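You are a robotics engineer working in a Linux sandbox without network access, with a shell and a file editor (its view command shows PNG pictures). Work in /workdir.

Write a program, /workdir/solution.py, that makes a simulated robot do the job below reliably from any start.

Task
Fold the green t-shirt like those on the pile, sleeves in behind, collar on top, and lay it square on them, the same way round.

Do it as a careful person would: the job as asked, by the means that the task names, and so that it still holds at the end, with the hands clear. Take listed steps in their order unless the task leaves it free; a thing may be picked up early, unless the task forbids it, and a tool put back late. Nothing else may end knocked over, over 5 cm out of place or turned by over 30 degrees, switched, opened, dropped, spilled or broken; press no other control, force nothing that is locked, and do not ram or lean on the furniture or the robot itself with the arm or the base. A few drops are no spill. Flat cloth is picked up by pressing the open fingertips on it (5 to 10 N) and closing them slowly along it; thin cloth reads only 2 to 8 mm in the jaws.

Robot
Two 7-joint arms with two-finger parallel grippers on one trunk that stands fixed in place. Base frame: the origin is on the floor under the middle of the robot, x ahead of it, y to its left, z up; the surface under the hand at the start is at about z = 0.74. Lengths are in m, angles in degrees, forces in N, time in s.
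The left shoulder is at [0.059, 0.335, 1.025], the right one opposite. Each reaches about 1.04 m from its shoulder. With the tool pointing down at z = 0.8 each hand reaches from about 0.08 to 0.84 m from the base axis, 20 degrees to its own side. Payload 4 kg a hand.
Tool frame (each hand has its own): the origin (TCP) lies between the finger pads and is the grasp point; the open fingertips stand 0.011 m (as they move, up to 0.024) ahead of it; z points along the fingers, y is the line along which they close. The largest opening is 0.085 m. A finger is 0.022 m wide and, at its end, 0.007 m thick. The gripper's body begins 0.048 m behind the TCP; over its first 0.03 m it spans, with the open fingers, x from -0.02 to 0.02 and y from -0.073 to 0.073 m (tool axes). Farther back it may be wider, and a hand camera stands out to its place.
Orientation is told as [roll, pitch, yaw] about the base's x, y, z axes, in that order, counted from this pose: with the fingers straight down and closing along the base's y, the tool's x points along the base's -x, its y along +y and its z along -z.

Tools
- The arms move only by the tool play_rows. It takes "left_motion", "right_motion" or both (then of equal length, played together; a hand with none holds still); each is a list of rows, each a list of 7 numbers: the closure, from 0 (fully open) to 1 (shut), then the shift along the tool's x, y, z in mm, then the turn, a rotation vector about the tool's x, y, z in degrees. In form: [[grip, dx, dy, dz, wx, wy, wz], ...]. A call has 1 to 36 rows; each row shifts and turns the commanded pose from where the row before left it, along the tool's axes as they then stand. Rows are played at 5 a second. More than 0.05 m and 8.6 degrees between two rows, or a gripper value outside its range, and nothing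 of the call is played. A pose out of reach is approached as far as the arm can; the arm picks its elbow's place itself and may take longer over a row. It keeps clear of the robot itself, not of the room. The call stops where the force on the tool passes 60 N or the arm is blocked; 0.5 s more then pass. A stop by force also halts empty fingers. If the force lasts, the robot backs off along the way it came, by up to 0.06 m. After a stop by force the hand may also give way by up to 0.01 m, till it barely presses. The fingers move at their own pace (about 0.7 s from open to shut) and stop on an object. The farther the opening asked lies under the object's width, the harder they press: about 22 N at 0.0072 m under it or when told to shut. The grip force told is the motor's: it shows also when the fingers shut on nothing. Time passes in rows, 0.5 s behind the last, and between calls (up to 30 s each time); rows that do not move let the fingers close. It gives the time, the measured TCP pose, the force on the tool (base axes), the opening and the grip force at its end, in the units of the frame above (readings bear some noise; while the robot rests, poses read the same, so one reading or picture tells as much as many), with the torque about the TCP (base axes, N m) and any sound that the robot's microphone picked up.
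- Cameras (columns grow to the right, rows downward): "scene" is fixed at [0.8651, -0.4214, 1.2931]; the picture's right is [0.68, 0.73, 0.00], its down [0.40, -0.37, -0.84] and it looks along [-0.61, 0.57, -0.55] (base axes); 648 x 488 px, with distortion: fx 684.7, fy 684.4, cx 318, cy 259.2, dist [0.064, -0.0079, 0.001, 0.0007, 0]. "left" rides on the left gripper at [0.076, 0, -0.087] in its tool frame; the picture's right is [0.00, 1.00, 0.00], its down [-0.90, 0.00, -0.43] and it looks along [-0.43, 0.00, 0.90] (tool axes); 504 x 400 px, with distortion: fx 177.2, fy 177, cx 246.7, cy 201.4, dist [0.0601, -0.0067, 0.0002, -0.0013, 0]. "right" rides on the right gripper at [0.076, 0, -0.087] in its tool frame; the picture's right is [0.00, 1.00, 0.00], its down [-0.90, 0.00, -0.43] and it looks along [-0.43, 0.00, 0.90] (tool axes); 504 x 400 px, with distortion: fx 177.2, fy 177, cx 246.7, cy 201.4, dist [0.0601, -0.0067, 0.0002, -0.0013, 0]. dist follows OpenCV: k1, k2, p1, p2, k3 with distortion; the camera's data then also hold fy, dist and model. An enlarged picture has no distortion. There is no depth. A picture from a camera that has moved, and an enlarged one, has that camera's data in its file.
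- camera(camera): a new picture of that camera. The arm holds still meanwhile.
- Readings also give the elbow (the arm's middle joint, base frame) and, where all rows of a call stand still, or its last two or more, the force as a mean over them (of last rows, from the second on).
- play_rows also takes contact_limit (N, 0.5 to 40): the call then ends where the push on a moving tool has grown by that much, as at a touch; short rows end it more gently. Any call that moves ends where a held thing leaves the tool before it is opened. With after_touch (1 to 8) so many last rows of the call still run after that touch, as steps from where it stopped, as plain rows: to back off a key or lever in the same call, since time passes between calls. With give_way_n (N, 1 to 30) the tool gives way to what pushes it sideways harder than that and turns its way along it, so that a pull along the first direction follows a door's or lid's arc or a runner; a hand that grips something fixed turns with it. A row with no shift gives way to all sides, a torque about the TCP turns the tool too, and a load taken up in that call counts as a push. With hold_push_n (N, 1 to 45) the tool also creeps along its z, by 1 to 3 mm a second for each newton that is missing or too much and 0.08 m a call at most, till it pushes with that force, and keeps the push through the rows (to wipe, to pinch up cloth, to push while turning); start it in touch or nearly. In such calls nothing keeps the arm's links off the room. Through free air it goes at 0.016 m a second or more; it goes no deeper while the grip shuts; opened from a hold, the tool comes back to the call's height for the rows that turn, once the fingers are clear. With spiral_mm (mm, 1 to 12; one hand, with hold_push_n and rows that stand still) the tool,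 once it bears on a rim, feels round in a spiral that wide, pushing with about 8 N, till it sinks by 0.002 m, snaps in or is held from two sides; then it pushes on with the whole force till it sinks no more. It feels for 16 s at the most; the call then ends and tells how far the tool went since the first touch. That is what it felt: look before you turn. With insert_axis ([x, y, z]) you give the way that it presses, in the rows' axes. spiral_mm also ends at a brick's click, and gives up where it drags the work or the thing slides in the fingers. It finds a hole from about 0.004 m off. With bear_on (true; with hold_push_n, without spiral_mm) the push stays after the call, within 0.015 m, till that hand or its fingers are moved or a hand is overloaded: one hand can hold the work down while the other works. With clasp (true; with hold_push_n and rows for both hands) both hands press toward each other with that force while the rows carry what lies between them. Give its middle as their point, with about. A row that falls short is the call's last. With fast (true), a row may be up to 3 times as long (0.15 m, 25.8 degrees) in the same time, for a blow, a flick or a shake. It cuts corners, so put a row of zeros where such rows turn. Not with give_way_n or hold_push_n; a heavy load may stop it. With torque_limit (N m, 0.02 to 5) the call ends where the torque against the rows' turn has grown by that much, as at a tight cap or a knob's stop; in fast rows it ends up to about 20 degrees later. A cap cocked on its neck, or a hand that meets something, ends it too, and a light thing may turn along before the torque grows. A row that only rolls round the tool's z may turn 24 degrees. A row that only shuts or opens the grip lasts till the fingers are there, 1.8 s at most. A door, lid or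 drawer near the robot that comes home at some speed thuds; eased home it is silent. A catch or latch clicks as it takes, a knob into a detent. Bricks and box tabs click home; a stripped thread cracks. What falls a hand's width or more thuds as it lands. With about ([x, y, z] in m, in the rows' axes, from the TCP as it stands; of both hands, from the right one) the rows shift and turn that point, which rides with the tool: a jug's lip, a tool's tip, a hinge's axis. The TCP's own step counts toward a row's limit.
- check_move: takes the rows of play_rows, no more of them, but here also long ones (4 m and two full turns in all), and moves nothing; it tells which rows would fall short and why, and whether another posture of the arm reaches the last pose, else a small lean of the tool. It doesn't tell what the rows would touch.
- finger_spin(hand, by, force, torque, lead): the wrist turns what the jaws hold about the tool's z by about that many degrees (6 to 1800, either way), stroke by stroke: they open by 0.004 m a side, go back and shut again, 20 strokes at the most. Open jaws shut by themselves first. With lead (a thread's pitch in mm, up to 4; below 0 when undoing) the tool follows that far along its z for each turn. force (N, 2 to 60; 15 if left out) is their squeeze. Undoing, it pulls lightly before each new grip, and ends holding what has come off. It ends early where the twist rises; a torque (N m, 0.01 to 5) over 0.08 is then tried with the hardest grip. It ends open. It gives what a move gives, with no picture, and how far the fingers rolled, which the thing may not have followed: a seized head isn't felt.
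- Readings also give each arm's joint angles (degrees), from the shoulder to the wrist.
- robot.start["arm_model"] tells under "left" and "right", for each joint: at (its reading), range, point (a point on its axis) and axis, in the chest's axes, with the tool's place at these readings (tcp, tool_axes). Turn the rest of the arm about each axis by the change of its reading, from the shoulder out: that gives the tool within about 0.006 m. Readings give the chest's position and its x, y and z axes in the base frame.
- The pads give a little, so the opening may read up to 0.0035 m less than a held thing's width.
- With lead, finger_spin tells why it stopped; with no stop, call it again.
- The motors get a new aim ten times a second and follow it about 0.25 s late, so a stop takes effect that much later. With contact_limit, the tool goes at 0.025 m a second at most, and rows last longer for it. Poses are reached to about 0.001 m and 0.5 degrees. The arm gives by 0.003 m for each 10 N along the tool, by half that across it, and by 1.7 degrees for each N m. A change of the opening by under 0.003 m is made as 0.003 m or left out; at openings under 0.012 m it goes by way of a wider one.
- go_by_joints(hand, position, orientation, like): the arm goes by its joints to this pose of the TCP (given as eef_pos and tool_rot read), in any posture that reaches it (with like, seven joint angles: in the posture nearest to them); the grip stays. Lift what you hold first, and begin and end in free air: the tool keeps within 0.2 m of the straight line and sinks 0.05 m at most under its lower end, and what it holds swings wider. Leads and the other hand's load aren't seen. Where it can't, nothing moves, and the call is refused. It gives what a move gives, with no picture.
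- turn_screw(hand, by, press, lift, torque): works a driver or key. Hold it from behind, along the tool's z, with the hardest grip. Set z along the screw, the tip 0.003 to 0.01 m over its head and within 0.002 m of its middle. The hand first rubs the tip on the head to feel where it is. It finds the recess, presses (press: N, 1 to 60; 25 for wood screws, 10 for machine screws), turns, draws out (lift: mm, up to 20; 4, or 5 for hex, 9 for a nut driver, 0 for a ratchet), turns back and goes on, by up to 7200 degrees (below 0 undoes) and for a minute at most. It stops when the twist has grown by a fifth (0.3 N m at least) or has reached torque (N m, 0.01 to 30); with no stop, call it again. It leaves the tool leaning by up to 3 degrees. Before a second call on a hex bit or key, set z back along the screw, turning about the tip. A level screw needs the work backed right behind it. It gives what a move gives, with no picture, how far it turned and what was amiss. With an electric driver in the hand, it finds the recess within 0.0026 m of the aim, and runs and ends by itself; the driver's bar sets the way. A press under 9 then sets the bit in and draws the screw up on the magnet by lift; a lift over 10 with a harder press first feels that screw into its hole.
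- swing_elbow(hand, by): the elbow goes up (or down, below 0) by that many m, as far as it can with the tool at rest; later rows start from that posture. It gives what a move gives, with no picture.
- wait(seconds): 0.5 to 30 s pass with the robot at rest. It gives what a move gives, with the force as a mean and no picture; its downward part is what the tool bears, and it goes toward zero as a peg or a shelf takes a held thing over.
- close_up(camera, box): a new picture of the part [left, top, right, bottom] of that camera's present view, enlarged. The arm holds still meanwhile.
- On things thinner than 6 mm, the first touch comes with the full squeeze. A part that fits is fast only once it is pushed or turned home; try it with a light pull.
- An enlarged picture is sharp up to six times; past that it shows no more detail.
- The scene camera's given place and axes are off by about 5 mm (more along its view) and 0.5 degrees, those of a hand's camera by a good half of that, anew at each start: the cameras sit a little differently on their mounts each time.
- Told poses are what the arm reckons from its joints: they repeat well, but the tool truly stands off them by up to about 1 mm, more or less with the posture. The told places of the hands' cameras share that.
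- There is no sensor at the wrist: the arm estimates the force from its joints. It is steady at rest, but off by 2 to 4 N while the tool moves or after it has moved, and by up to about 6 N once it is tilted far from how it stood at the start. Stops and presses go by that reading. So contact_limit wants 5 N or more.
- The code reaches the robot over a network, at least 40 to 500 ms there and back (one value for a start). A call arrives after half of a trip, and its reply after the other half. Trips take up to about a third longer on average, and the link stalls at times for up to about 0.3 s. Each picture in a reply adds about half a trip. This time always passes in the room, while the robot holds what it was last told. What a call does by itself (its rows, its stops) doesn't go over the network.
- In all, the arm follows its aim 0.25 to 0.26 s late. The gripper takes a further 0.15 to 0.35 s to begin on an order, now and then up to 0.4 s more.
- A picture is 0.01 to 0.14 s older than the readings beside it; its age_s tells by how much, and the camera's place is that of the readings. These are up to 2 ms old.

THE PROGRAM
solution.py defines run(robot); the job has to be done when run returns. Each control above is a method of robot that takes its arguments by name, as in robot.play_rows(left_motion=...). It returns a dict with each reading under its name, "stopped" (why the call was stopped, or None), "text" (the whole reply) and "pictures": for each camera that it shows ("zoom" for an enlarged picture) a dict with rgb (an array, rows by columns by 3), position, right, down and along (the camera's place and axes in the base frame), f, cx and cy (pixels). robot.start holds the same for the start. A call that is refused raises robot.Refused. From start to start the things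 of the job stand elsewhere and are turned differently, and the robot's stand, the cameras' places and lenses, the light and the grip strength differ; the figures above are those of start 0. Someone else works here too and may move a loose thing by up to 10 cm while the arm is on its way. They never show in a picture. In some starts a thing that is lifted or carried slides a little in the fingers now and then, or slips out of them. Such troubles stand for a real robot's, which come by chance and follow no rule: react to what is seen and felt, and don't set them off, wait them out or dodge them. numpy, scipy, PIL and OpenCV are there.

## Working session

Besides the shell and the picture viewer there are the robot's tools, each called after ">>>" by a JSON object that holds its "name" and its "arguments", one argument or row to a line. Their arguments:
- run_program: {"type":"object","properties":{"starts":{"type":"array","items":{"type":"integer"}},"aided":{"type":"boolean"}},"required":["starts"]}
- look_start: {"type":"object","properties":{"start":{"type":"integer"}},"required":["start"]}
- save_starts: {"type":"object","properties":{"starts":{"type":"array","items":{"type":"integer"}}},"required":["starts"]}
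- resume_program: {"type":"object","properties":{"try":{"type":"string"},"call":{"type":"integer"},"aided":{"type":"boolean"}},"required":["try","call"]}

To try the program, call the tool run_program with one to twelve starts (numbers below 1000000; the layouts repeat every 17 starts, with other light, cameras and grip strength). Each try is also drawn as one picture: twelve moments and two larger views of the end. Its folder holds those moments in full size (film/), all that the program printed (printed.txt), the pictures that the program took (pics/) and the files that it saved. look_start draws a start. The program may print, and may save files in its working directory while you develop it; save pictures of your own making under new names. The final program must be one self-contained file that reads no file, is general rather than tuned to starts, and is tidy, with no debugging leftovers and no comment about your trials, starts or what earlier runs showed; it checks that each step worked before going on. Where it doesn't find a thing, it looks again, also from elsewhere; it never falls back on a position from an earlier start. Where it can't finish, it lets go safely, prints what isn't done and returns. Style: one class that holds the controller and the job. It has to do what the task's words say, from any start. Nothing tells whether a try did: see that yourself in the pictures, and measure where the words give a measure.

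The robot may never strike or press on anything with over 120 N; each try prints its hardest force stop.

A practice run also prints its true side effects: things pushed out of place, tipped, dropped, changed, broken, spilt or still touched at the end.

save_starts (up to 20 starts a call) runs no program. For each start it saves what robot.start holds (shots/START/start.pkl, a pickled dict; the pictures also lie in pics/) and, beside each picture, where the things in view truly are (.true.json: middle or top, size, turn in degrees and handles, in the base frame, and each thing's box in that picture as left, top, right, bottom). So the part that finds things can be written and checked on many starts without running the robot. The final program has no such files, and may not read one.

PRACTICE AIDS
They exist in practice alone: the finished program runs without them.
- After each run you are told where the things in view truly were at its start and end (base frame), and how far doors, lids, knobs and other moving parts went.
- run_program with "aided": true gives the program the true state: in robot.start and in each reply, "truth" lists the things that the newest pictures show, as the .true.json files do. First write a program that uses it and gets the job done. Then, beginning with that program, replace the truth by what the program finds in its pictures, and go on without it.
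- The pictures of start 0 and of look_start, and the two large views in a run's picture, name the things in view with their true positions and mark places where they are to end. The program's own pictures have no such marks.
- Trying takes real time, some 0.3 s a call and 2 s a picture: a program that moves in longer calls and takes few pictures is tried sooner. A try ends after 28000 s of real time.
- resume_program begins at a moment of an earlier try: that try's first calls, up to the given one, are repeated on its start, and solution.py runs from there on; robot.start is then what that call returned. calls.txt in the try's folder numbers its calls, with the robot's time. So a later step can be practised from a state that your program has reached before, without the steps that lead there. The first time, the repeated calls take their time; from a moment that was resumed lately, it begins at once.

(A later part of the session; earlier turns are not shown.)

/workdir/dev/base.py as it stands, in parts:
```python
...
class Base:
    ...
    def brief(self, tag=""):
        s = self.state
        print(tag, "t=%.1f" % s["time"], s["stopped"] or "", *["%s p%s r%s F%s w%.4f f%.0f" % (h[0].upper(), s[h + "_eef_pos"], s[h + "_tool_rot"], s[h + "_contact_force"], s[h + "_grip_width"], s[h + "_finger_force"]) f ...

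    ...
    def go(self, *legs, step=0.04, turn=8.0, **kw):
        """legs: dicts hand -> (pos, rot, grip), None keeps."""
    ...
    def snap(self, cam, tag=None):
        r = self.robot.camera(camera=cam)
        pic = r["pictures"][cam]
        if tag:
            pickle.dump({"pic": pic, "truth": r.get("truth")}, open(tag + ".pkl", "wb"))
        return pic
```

```bash
cd /workdir; ls runs/002_start0 runs/002_start0/*/; cat runs/002_start0/calls.txt; cat > dev/view.py <<'EOF'
import numpy as np, cv2, pickle, sys
def project(pic, P):
    d = np.asarray(P, float) - pic['position']
    z = d @ pic['along']; x = d @ pic['right'] / z; y = d @ pic['down'] / z
    ok = z > 0.01
    if 'dist' in pic:
        k1,k2,p1,p2,k3 = pic['dist']; r2 = x*x+y*y
        ok = ok & (r2 < 3.6)
        s = 1+k1*r2+k2*r2*r2+k3*r2**3
        x, y = x*s+2*p1*x*y+p2*(r2+2*x*x), y*s+p1*(r2+2*y*y)+2*p2*x*y
    u = pic['f']*x+pic['cx']; v = pic.get('fy',pic['f'])*y+pic['cy']
    return np.where(ok,u,-1), np.where(ok,v,-1)
def ortho(pic, z=0.742, xr=(0.1,1.15), yr=(-0.8,0.8), res=0.0015, grid=True):
    xs = np.arange(xr[1], xr[0], -res); ys = np.arange(yr[1], yr[0], -res)
    X,Y = np.meshgrid(xs, ys, indexing='ij')
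    u,v = project(pic, np.stack([X,Y,np.full_like(X,z)],-1))
    im = cv2.remap(np.ascontiguousarray(pic['rgb'][...,::-1]), u.astype('f4'), v.astype('f4'), cv2.INTER_LINEAR)
    if grid: drawgrid(im,xr,yr,res)
    return im
def drawgrid(im,xr,yr,res):
    o=im.copy()
    for x in np.arange(np.ceil(xr[0]*10),xr[1]*10):
        r=int(round((xr[1]-x/10)/res)); cv2.line(o,(0,r),(im.shape[1],r),(0,255,255),1); cv2.putText(im,'%.1f'%(x/10),(2,r-2),0,.4,(0,255,255),1)
    for y in np.arange(np.ceil(yr[0]*10),yr[1]*10):
        c=int(round((yr[1]-y/10)/res)); cv2.line(o,(c,0),(c,im.shape[0]),(0,255,255),1); cv2.putText(im,'%.1f'%(y/10),(c+2,12),0,.4,(0,255,255),1)
    im[:]=cv2.addWeighted(im,.8,o,.2,0)
def load(p): return pickle.load(open(p,'rb'))['pic']
EOF
python3 -c "
import sys; sys.path.insert(0,'dev')
from view import *
a=ortho(load('runs/002_start0/a_left.pkl')); b=ortho(load('runs/002_start0/a_right.pkl'))
cv2.imwrite('pics/o.png',np.vstack([a,b]))
"
```

```text
runs/002_start0:
a_left.pkl
a_right.pkl
a_scene.pkl
a_zoom.pkl
b_left.pkl
b_right.pkl
calls.txt
film
film.png
pics
printed.txt
solution.py

runs/002_start0/film/:
00_0s.png
01_0s.png
02_0s.png
03_5s.png
04_5s.png
05_5s.png
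06_5s.png
07_5s.png
08_5s.png
09_7s.png
10_7s.png
11_7s.png

runs/002_start0/pics/:
000_left.json
000_left.png
000_right.json
000_right.png
000_scene.json
000_scene.png
002_left.json
002_left.png
003_right.json
003_right.png
004_scene.json
004_scene.png
005_zoom.json
005_zoom.png
007_left.json
007_left.png
008_right.json
008_right.png
1 3.8 s play_rows
2 4.0 s camera
3 4.3 s camera
4 4.6 s camera
5 5.0 s close_up
6 6.2 s play_rows
7 6.4 s camera
8 6.7 s camera
```

View /workdir/pics/o.png

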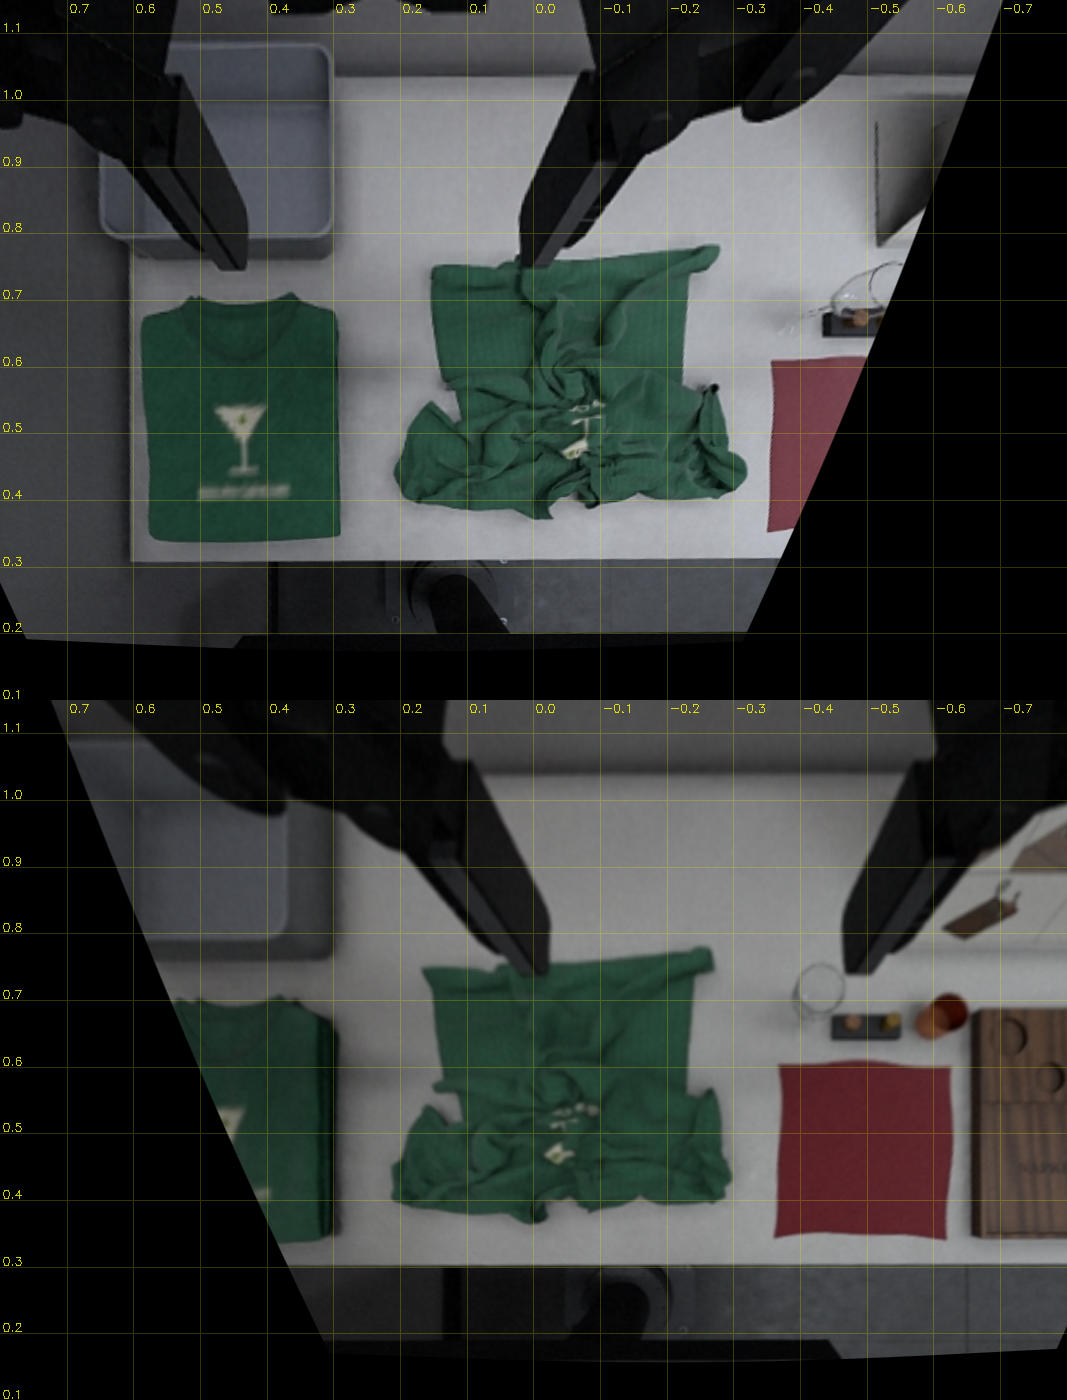

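View /workdir/runs/002_start0/film.png

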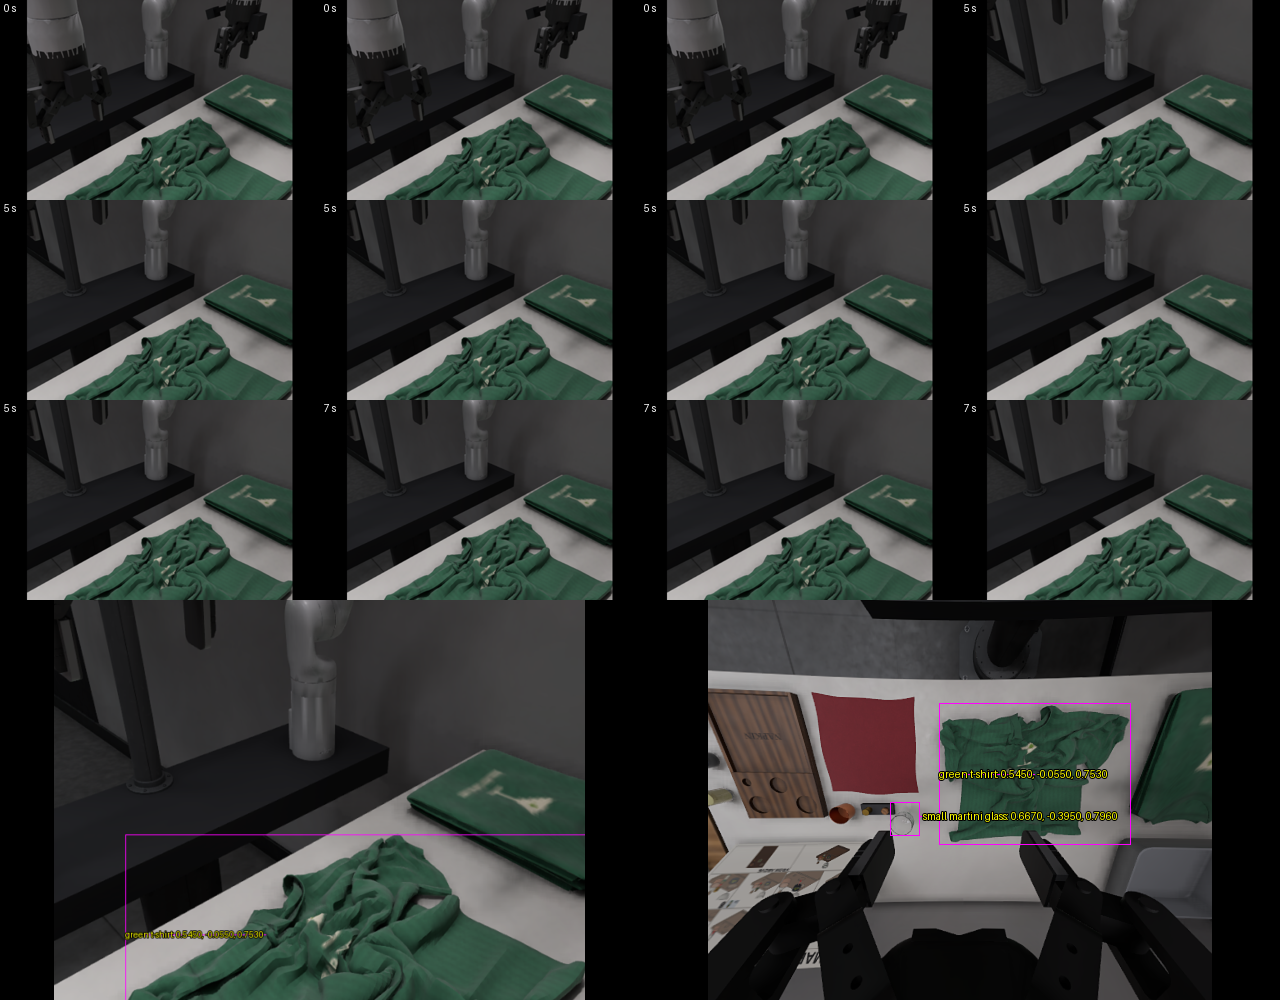

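```bash
cd /workdir; cat > dev/kin.py <<'EOF'
import numpy as np, pickle
from scipy.spatial.transform import Rotation as Rot
from scipy.optimize import least_squares
S=pickle.load(open('/workdir/shots/0/start.pkl','rb'))
DOWN=np.diag([-1.,1,-1])
def ori(r=0,p=0,y=0): return Rot.from_euler('xyz',[r,p,y],degrees=True).as_matrix()@DOWN
def fk(h,q):
    m=S['arm_model'][h]; R=np.eye(3); t=np.array(S['chest position'],float); pts=[]
    for i in range(7):
        a=np.array(m['axis'][i]); a=a/np.linalg.norm(a); p=np.array(m['point'][i])
        pts.append(R@p+t)
        Q=Rot.from_rotvec(a*np.radians(q[i]-m['at'][i])).as_matrix()
        t=t+R@(p-Q@p); R=R@Q
    return R@np.array(m['tcp'])+t, R@np.array(m['tool_axes']).T, np.array(pts)
def ik(h,p,R,q0=None):
    m=S['arm_model'][h]; rg=np.array(m['range']); q0=np.array(m['at']) if q0 is None else np.array(q0,float)
    def f(q):
        a,B,_=fk(h,q); return np.r_[(a-p)*100,Rot.from_matrix(R.T@B).as_rotvec()*20,(q-q0)*0.0005]
    r=least_squares(f,np.clip(q0,rg[:,0]+.1,rg[:,1]-.1),bounds=(rg[:,0],rg[:,1]))
    e=f(r.x); return r.x.round(0), round(np.linalg.norm(e[:3])*10,1), round(np.degrees(np.linalg.norm(e[3:6])/20),1)
EOF
python3 -c "
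import sys; sys.path.insert(0,'dev')
from kin import *
print(fk('left',[5.2, 33.8, -17.9, 36.8, 7.8, 117.3, 162.3])[0])
print(fk('right',[1.8, 31.3, -17.4, 39.2, 7.3, 117.4, 165.9])[0])
for p,R in [((0.73,0.14,0.755),ori(0,0,90)),((0.73,0.14,1.45),ori(0,-70,0)@Rot.from_euler('z',-90,degrees=True).as_matrix()),((0.4,0.14,1.45),ori(0,-70,0)@Rot.from_euler('z',-90,degrees=True).as_matrix()),((0.3,0.14,1.45),ori(0,-45,0)@Rot.from_euler('z',-90,degrees=True).as_matrix()),((0.3,0.14,1.3),ori(0,-45,0)@Rot.from_euler('z',-90,degrees=True).as_matrix()),((0.25,0.14,0.76),ori(0,0,90))]:
    print(p,R[:,2].round(2),R[:,0].round(2),ik('left',np.array(p),R,[0,30,0,80,0,70,90]))
"
cat > dev/e2.py <<'EOF'
def T(yaw, tilt=0.0, az=0.0):
    """fingers down turned by yaw, then tilted by tilt so that they point toward azimuth az"""
    a = np.radians(az)
    return Rot.from_rotvec(np.radians(tilt) * np.array([np.sin(a), -np.cos(a), 0])).as_matrix() @ ori(0, 0, yaw)

def run(robot):
    b = Base(robot)
    t=time.time()
    def br(tag):
        b.brief(tag); print("   real %.0f" % (time.time()-t), b.state["left_joint angles"], b.state["right_joint angles"], [l for l in b.state["text"].split("\n") if "reach" in l or "sound" in l])
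        for th in b.state.get("truth", {"things": []})["things"] if isinstance(b.state.get("truth"), dict) else b.state.get("truth") or []:
            if th["name"] == "green t-shirt": print("   ", th)
    L = np.array([0.722, 0.135, 0.0]); R = np.array([0.745, -0.25, 0.0])
    up = lambda p, z: p + [0, 0, z]
    b.go({"left": (up(L, 0.9), T(90), 0.4), "right": (up(R, 0.9), T(-90), 0.4)}, {"left": (up(L, 0.79),), "right": (up(R, 0.79),)})
    br("above")
    b.snap("left", "a_left"); b.snap("right", "a_right")
    for h, p in (("left", L), ("right", R)):
        b.go({h: (up(p, 0.74),)}, step=0.01, contact_limit=6)
        br("touch")
    b.go({"left": (None, None, 0.4), "right": (None, None, 0.4), "rows": 4}, {"left": (None, None, 1), "right": (None, None, 1), "rows": 10}, {"rows": 3}, hold_push_n=7)
    br("pinched")
    b.snap("left", "b_left"); b.snap("right", "b_right")
    b.go({"left": (up(L, 0.85),), "right": (up(R, 0.85),)}, step=0.02)
    br("lift")
    b.snap("left", "c_left"); b.snap("right", "c_right"); b.snap("scene", "c_scene")
    b.go({"left": ([0.6, 0.15, 1.15], T(90, 30)), "right": ([0.6, -0.27, 1.15], T(-90, 30))})
    br("lift2")
    b.snap("scene", "d_scene")
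    b.go({"left": ([0.6, 0.15, 1.48], T(90, 70)), "right": ([0.6, -0.27, 1.48], T(-90, 70))})
    br("lift3")
    b.snap("left", "e_left"); b.snap("right", "e_right"); b.snap("scene", "e_scene")
EOF
cat dev/base.py dev/e2.py > solution.py
```

```text
[0.53282461 0.22269386 1.17891156]
[ 0.52264043 -0.25232039  1.18865248]
(0.73, 0.14, 0.755) [ 0.  0. -1.] [-0. -1.  0.] (array([16., 71.,  2., 37., -2., 72., 75.]), np.float64(0.0), np.float64(0.0))
(0.73, 0.14, 1.45) [ 0.94  0.   -0.34] [-0. -1. -0.] (array([31., 19.,  8., 45., 27., 51., 61.]), np.float64(0.0), np.float64(0.0))
(0.4, 0.14, 1.45) [ 0.94  0.   -0.34] [-0. -1. -0.] (array([-20., -27., -40.,  79.,  11.,  57.,  62.]), np.float64(0.0), np.float64(0.0))
(0.3, 0.14, 1.45) [ 0.71  0.   -0.71] [-0. -1. -0.] (array([-30., -19., -51.,  47.,   3., 103.,  67.]), np.float64(0.0), np.float64(0.0))
(0.3, 0.14, 1.3) [ 0.71  0.   -0.71] [-0. -1. -0.] (array([ -9., -30., -38.,  88.,   4.,  77.,  59.]), np.float64(0.0), np.float64(0.0))
(0.25, 0.14, 0.76) [ 0.  0. -1.] [-0. -1.  0.] (array([ 48.,  32.,   5., 140., -18.,   9.,  63.]), np.float64(0.0), np.float64(0.0))
```

>>> {"name": "run_program", "arguments": {
  "starts": [0],
  "aided": true
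}}

```text
start 0: the program ran to its end; ended at 30 s after 18 calls; force stops 0; side effects: crew shirt is still touched; picture: runs/003_start0/film.png
truly, at the start (base frame, m): green t-shirt middle [0.545, -0.055, 0.753], its own corners (two of the hem, then the upper outer ends) [[0.748, -0.272, 0.742], [0.734, 0.151, 0.741], [0.41, 0.195, 0.751], [0.444, -0.291, 0.777]], the middle of its top edge [0.408, -0.049, 0.742], 45% lying open; small martini glass middle [0.667, -0.395, 0.796], turned 90.0 degrees; folded green t-shirt middle [0.523, 0.426, 0.769], turned -89.0 degrees; napkin middle [0.479, -0.495, 0.74], its own corners [[0.345, -0.359, 0.741], [0.341, -0.619, 0.742], [0.604, -0.626, 0.741], [0.608, -0.366, 0.741]], 100% lying open; folded green t-shirt middle [0.541, 0.431, 0.749], turned -91.0 degrees; carafe stopper middle [0.66, -0.468, 0.758], turned 90.0 degrees; small holder middle [0.66, -0.496, 0.746], turned -90.0 degrees; atomiser cap middle [0.66, -0.522, 0.764], turned 90.0 degrees
truly, at the end (base frame, m): green t-shirt middle [0.625, -0.058, 1.179], its own corners (two of the hem, then the upper outer ends) [[0.62, -0.287, 1.471], [0.616, 0.171, 1.476], [0.653, 0.188, 0.976], [0.663, -0.275, 1.003]], the middle of its top edge [0.624, -0.075, 0.878], 11% lying open
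| t=20.1 |  | L p[0.7234, 0.1339, 0.765] r[0.0, 0.4, 89.9] F[-1.3, -0.5, 7.0] w0.0055 f3 | R p[0.7457, -0.2494, 0.7656] r[-0.1, 0.4, -89.8] F[-2.4, -0.8, 7.1] w0.0065 f7
   real 100 [11.8, 70.3, -15.9, 38.7, 15.3, 72.3, 68.1] [-2.6, 72.8, -34.5, 38.6, 33.7, 75.0, 71.5] []
    {'name': 'green t-shirt', 'centre': [0.547, -0.055, 0.753], 'corners': [[0.407, 0.196, 0.762], [0.409, -0.287, 0.755], [0.748, -0.266, 0.746], [0.724, 0.153, 0.746]], 'top_z': 0.79, 'own_corners': [[0.743, -0.266, 0.745], [0.724, 0.153, 0.746], [0.41, 0.195, 0.751], [0.444, -0.292, 0.777]], 'lies_open': 0.45, 'neck': [0.408, -0.049, 0.742]}
lift | t=22.4 |  | L p[0.7212, 0.1356, 0.8456] r[0.2, 0.3, 89.9] F[-0.6, -1.6, -0.3] w0.0055 f4 | R p[0.7438, -0.2503, 0.8438] r[-0.3, 0.2, -89.8] F[0.4, -1.2, -2.6] w0.0061 f7
   real 119 [12.0, 65.5, -16.2, 34.4, 14.5, 81.4, 68.9] [-1.7, 67.9, -34.7, 34.2, 31.8, 83.5, 73.2] []
    {'name': 'green t-shirt', 'centre': [0.552, -0.057, 0.761], 'corners': [[0.407, 0.196, 0.762], [0.409, -0.287, 0.755], [0.746, -0.267, 0.825], [0.722, 0.155, 0.826]], 'top_z': 0.859, 'own_corners': [[0.742, -0.267, 0.823], [0.722, 0.155, 0.826], [0.41, 0.195, 0.751], [0.444, -0.292, 0.777]], 'lies_open': 0.46, 'neck': [0.408, -0.049, 0.742]}
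lift2 | t=25.8 |  | L p[0.5986, 0.1491, 1.1486] r[-30.0, -0.5, 89.9] F[1.5, -0.4, 0.8] w0.0055 f3 | R p[0.5991, -0.2693, 1.1503] r[30.1, 0.0, -89.9] F[-1.0, 1.4, -1.6] w0.0047 f21
   real 147 [13.7, 16.2, -16.2, 76.8, 21.0, 62.1, 56.2] [-25.9, 15.0, -46.2, 82.4, 22.2, 59.1, 66.8] []
    {'name': 'green t-shirt', 'centre': [0.529, -0.058, 0.875], 'corners': [[0.405, 0.203, 0.761], [0.411, -0.314, 0.761], [0.609, -0.286, 1.135], [0.609, 0.169, 1.133]], 'top_z': 1.164, 'own_corners': [[0.608, -0.286, 1.131], [0.609, 0.169, 1.133], [0.408, 0.2, 0.749], [0.433, -0.325, 0.741]], 'lies_open': 0.35, 'neck': [0.415, -0.055, 0.742]}
lift3 | t=28.7 |  | L p[0.5991, 0.1517, 1.4803] r[-69.9, 0.3, 90.2] F[2.1, -1.6, 0.0] w0.0055 f2 | R p[0.6, -0.27, 1.4792] r[70.2, -0.2, -90.2] F[-1.8, 1.1, -3.3] w0.0047 f22
   real 167 [21.1, 4.1, -16.5, 59.2, 42.5, 59.2, 51.0] [-33.1, -3.4, -41.2, 66.2, 9.7, 47.1, 78.7] []
    {'name': 'green t-shirt', 'centre': [0.615, -0.059, 1.179], 'corners': [[0.569, 0.191, 0.963], [0.574, -0.304, 0.98], [0.626, -0.322, 0.998], [0.625, 0.199, 0.983]], 'top_z': 1.487, 'own_corners': [[0.62, -0.287, 1.471], [0.616, 0.171, 1.476], [0.62, 0.187, 0.973], [0.636, -0.289, 1.0]], 'lies_open': 0.12, 'neck': [0.607, -0.075, 0.877]}
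```

```bash
cd /workdir; grep -v "'name'" runs/003_start0/printed.txt | head -8; cat > dev/mont.py <<'EOF'
import sys, cv2, numpy as np, glob, os
def mont(files, cols=3, w=500, out='/workdir/pics/m.png'):
    ims=[]
    for f in files:
        im=cv2.imread(f); h=int(w*0.8)
        s=min(w/im.shape[1],h/im.shape[0]); im=cv2.resize(im,None,fx=s,fy=s,interpolation=cv2.INTER_AREA)
        m=np.percentile(im,99); im=np.clip((im/max(m,60.))**0.8*245,0,255).astype('u1')
        o=np.zeros((h,w,3),'u1'); o[:im.shape[0],:im.shape[1]]=im[:h,:w]
        cv2.putText(o,os.path.basename(f)[:-4],(4,14),0,.5,(0,255,255),1); ims.append(o)
    while len(ims)%cols: ims.append(ims[0]*0)
    cv2.imwrite(out,np.vstack([np.hstack(ims[k:k+cols]) for k in range(0,len(ims),cols)]))
if __name__=='__main__':
    mont(sys.argv[3:], int(sys.argv[1]), int(sys.argv[2]))
EOF
python3 dev/mont.py 3 450 $(ls runs/003_start0/pics/*.png | grep -v 000_)
```

```text
above | t=3.8 |  | L p[0.7227, 0.1349, 0.7909] r[-0.1, 0.1, 90.0] F[-0.1, -0.5, 0.7] w0.0517 f0 | R p[0.7449, -0.2509, 0.7899] r[-0.2, 0.1, -89.8] F[0.7, -0.1, -1.4] w0.0511 f0
   real 5 [11.8, 68.4, -16.0, 38.2, 15.3, 74.6, 68.0] [-2.7, 71.1, -35.3, 37.8, 33.9, 77.5, 71.6] []
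touch | t=6.8 | stopped in row 5 (left hand): the force on the tool changed by as much as was asked; the commanded pose now lies on the row's line, as far along as the tool got | L p[0.7228, 0.1349, 0.762] r[0.1, 0.1, 90.0] F[0.2, -1.5, 2.5] w0.0521 f1 | R p[0.7446, -0.2504, 0.7897] r[-0.2, 0.1, -89.8] F[0.6, -0.1, -1.0] w0.0511 f0
   real 21 [11.8, 70.4, -15.7, 39.1, 15.4, 71.9, 67.9] [-2.6, 71.1, -35.3, 38.0, 33.9, 77.4, 71.5] []
touch | t=9.2 | stopped in row 4 (right hand): the force on the tool changed by as much as was asked; the commanded pose now lies on the row's line, as far along as the tool got | L p[0.7227, 0.1349, 0.7623] r[0.0, 0.1, 90.0] F[0.6, -1.5, 1.6] w0.0517 f0 | R p[0.7453, -0.2503, 0.7623] r[-0.3, 0.1, -89.8] F[-0.6, -0.5, 0.9] w0.0511 f0
   real 35 [11.8, 70.2, -15.7, 39.4, 15.5, 71.7, 67.8] [-2.6, 73.0, -34.5, 38.6, 34.0, 74.9, 71.3] []
pinched | t=20.1 |  | L p[0.7234, 0.1339, 0.765] r[0.0, 0.4, 89.9] F[-1.3, -0.5, 7.0] w0.0055 f3 | R p[0.7457, -0.2494, 0.7656] r[-0.1, 0.4, -89.8] F[-2.4, -0.8, 7.1] w0.0065 f7
   real 100 [11.8, 70.3, -15.9, 38.7, 15.3, 72.3, 68.1] [-2.6, 72.8, -34.5, 38.6, 33.7, 75.0, 71.5] []
```

View /workdir/pics/m.png

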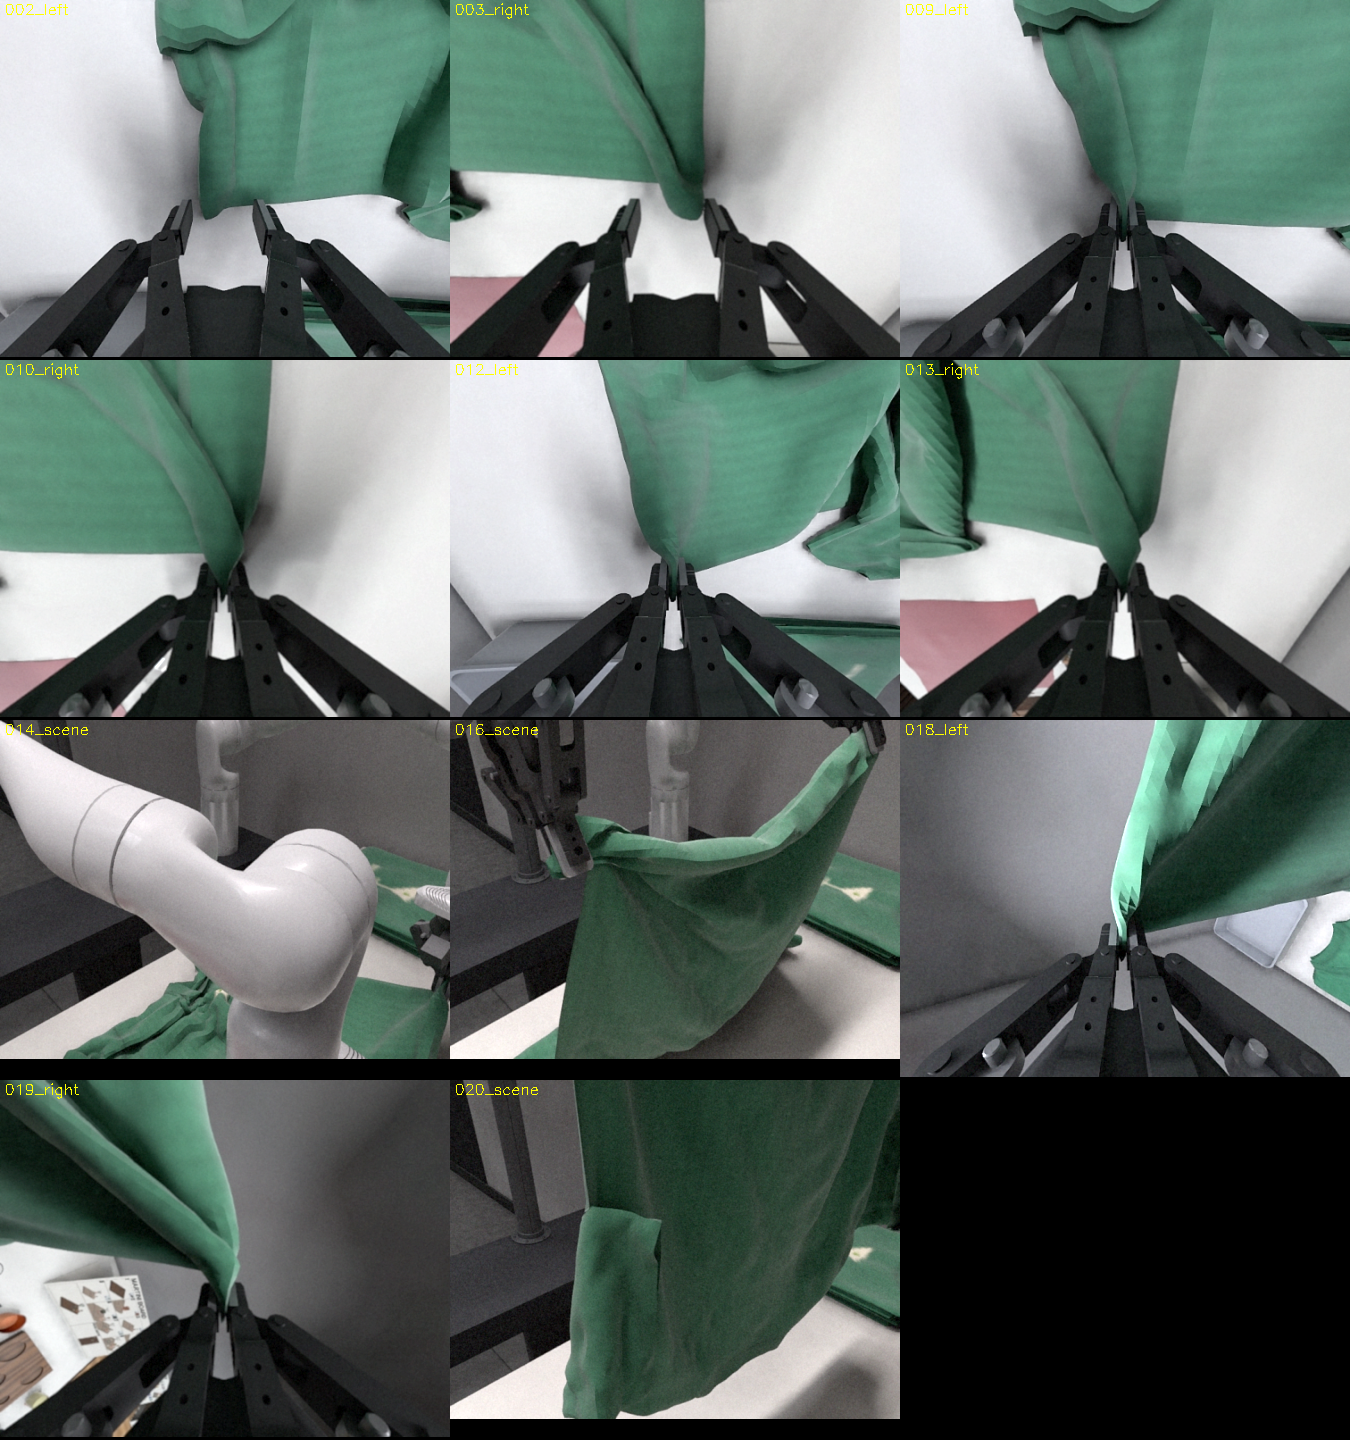

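```bash
cd /workdir; which gcc g++ cc clang; python3 -c "import numba" ; cat runs/003_start0/calls.txt | tail -8; cat >> dev/base.py <<'EOF'

def T(yaw, tilt=0.0, az=0.0):
    """fingers down turned by yaw, then tilted by tilt so that they point toward azimuth az"""
    a = np.radians(az)
    return Rot.from_rotvec(np.radians(tilt) * np.array([np.sin(a), -np.cos(a), 0])).as_matrix() @ ori(0, 0, yaw)

T0 = time.time()
def br(b, tag):
    b.brief(tag); print("   real %.0f" % (time.time()-T0), b.state["left_joint angles"], b.state["right_joint angles"], [l for l in b.state["text"].split("\n") if "reach" in l or "sound" in l or "clear" in l])
    tr = b.state.get("truth") or []
    for th in tr["things"] if isinstance(tr, dict) else tr:
        if th["name"] == "green t-shirt": print("    own", th["own_corners"], "neck", th["neck"], "open", th["lies_open"], "top", th["top_z"])
EOF
cat > dev/e3.py <<'EOF'
def run(robot):
    b = Base(robot)
    b.grip = {"left": 1, "right": 1}
    for w in (0.45, 0.47, 0.49):
        b.go({"left": ([0.6, -0.05 + w / 2, 1.45],), "right": ([0.6, -0.05 - w / 2, 1.45],)})
        br(b, "w %.2f" % w)
        b.snap("left", "w%d" % (w * 100))
    w = 0.47
    def both(x, z, tilt): return {"left": ([x, -0.05 + w / 2, z], T(90, tilt)), "right": ([x, -0.05 - w / 2, z], T(-90, tilt))}
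    b.go(both(0.92, 1.38, 80), {"rows": 3}, both(0.92, 1.32, 75), both(0.36, 0.78, 0), both(0.34, 0.775, 0))
    br(b, "laid")
    b.go({"left": (None, None, 0.5), "right": (None, None, 0.5), "rows": 4}, both(0.34, 0.85, 0), {"left": ([0.6, 0.2, 1.2], T(170, 25), 1), "right": ([0.6, -0.25, 1.2], T(-170, 25), 1)})
    br(b, "up")
    b.snap("left", "a_left"); b.snap("right", "a_right"); b.snap("scene")
EOF
cat dev/base.py dev/e3.py > solution.py
```

```text
11 22.9 s camera
12 23.2 s camera
13 25.8 s play_rows
14 26.1 s camera
15 28.7 s play_rows
16 28.9 s camera
17 29.2 s camera
18 29.5 s camera
which: no gcc in (/usr/local/sbin:/usr/local/bin:/usr/sbin:/usr/bin:/sbin:/bin)
which: no g++ in (/usr/local/sbin:/usr/local/bin:/usr/sbin:/usr/bin:/sbin:/bin)
which: no cc in (/usr/local/sbin:/usr/local/bin:/usr/sbin:/usr/bin:/sbin:/bin)
which: no clang in (/usr/local/sbin:/usr/local/bin:/usr/sbin:/usr/bin:/sbin:/bin)
Traceback (most recent call last):
  File "<string>", line 1, in <module>
    import numba
ModuleNotFoundError: No module named 'numba'
```

>>> {"name": "resume_program", "arguments": {
  "try": "003_start0",
  "call": 15,
  "aided": true
}}

```text
start 0: the program ran to its end; ended at 47 s after 11 calls; force stops 0; side effects: none; picture: runs/004_start0/film.png
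truly, at the start (base frame, m): green t-shirt middle [0.545, -0.055, 0.753], its own corners (two of the hem, then the upper outer ends) [[0.748, -0.272, 0.742], [0.734, 0.151, 0.741], [0.41, 0.195, 0.751], [0.444, -0.291, 0.777]], the middle of its top edge [0.408, -0.049, 0.742], 45% lying open; small martini glass middle [0.667, -0.395, 0.796], turned 90.0 degrees; folded green t-shirt middle [0.523, 0.426, 0.769], turned -89.0 degrees; napkin middle [0.479, -0.495, 0.74], its own corners [[0.345, -0.359, 0.741], [0.341, -0.619, 0.742], [0.604, -0.626, 0.741], [0.608, -0.366, 0.741]], 100% lying open; folded green t-shirt middle [0.541, 0.431, 0.749], turned -91.0 degrees; carafe stopper middle [0.66, -0.468, 0.758], turned 90.0 degrees; small holder middle [0.66, -0.496, 0.746], turned -90.0 degrees; atomiser cap middle [0.66, -0.522, 0.764], turned 90.0 degrees
truly, at the end (base frame, m): green t-shirt middle [0.608, -0.062, 0.745], its own corners (two of the hem, then the upper outer ends) [[0.344, -0.283, 0.743], [0.35, 0.197, 0.747], [0.828, 0.205, 0.754], [0.784, -0.332, 0.76]], the middle of its top edge [0.909, -0.085, 0.742], 83% lying open; small martini glass middle [0.667, -0.395, 0.796], turned 90.0 degrees
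w 0.45 | t=29.8 |  | L p[0.6006, 0.1749, 1.4503] r[-70.1, 0.3, 90.2] F[1.2, -1.8, 1.0] w0.0055 f3 | R p[0.6, -0.2744, 1.4507] r[70.2, -0.3, -90.2] F[-2.7, 1.9, -3.0] w0.0047 f22
   real 154 [17.5, 0.3, -14.2, 69.1, 39.6, 51.0, 50.3] [-38.5, -6.2, -42.0, 73.4, 3.1, 41.2, 82.8] []
    own [[0.62, -0.292, 1.442], [0.618, 0.194, 1.446], [0.641, 0.222, 0.946], [0.657, -0.275, 0.972]] neck [0.631, -0.067, 0.851] open 0.1 top 1.459
w 0.47 | t=31.0 |  | L p[0.5992, 0.1841, 1.4507] r[-70.1, 0.4, 90.1] F[0.7, -4.8, 0.6] w0.0055 f3 | R p[0.5998, -0.284, 1.4503] r[70.3, -0.2, -90.0] F[-2.3, 4.1, -3.6] w0.0047 f22
   real 161 [16.6, -0.5, -13.3, 69.9, 37.6, 50.0, 52.1] [-37.7, -6.4, -39.1, 73.9, -0.2, 40.8, 86.1] []
    own [[0.619, -0.301, 1.442], [0.617, 0.204, 1.446], [0.649, 0.208, 0.945], [0.657, -0.286, 0.973]] neck [0.631, -0.069, 0.854] open 0.1 top 1.46
w 0.49 | t=32.3 |  | L p[0.6, 0.1936, 1.4497] r[-70.1, 0.4, 89.9] F[0.7, -7.0, 1.3] w0.0055 f3 | R p[0.5997, -0.2942, 1.4499] r[70.3, -0.2, -90.0] F[-1.6, 6.1, -2.6] w0.0047 f22
   real 169 [15.5, -1.2, -12.2, 70.7, 35.3, 48.6, 54.2] [-37.2, -6.6, -36.5, 74.3, -3.2, 40.6, 89.2] []
    own [[0.619, -0.311, 1.441], [0.617, 0.213, 1.445], [0.646, 0.207, 0.946], [0.651, -0.295, 0.971]] neck [0.629, -0.071, 0.855] open 0.09 top 1.459
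laid | t=40.4 |  | L p[0.3412, 0.1876, 0.7739] r[-0.2, 0.1, 90.2] F[1.2, -0.9, -0.4] w0.0055 f4 | R p[0.3367, -0.285, 0.7759] r[0.0, 0.0, -90.2] F[-0.2, 2.3, -0.6] w0.0047 f21
   real 216 [15.8, 32.7, -14.3, 130.7, 24.5, 18.8, 38.5] [-7.0, 31.7, -21.1, 136.4, 39.0, 17.4, 40.9] []
    own [[0.335, -0.302, 0.755], [0.342, 0.207, 0.754], [0.828, 0.205, 0.754], [0.784, -0.332, 0.76]] neck [0.909, -0.085, 0.742] open 0.8 top 0.791
up | t=45.7 |  | L p[0.6009, 0.1984, 1.1994] r[-4.8, 24.2, 169.1] F[-0.4, -0.3, 1.0] w0.0000 f18 | R p[0.6026, -0.2515, 1.1992] r[4.3, 24.3, -169.2] F[-0.6, -0.2, -1.4] w0.0000 f18
   real 238 [10.7, 17.5, -11.1, 63.0, 12.3, 76.8, -11.1] [-9.4, 17.7, -30.6, 64.8, 16.6, 76.3, -8.8] []
    own [[0.344, -0.283, 0.743], [0.35, 0.197, 0.747], [0.828, 0.205, 0.754], [0.784, -0.332, 0.76]] neck [0.909, -0.085, 0.742] open 0.83 top 0.781
```

```bash
cd /workdir; python3 dev/mont.py 3 450 $(ls runs/004_start0/pics/*.png | grep -v 000_ | tail -6); python3 -c "
import sys; sys.path.insert(0,'dev')
from view import *
a=ortho(load('runs/004_start0/a_left.pkl'),xr=(0.2,1.1),yr=(-.5,.5),res=.0014); b=ortho(load('runs/004_start0/a_right.pkl'),xr=(0.2,1.1),yr=(-.5,.5),res=.0014)
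cv2.imwrite('pics/o.png',np.hstack([a,b]))
"
```

```text
(no output)
```

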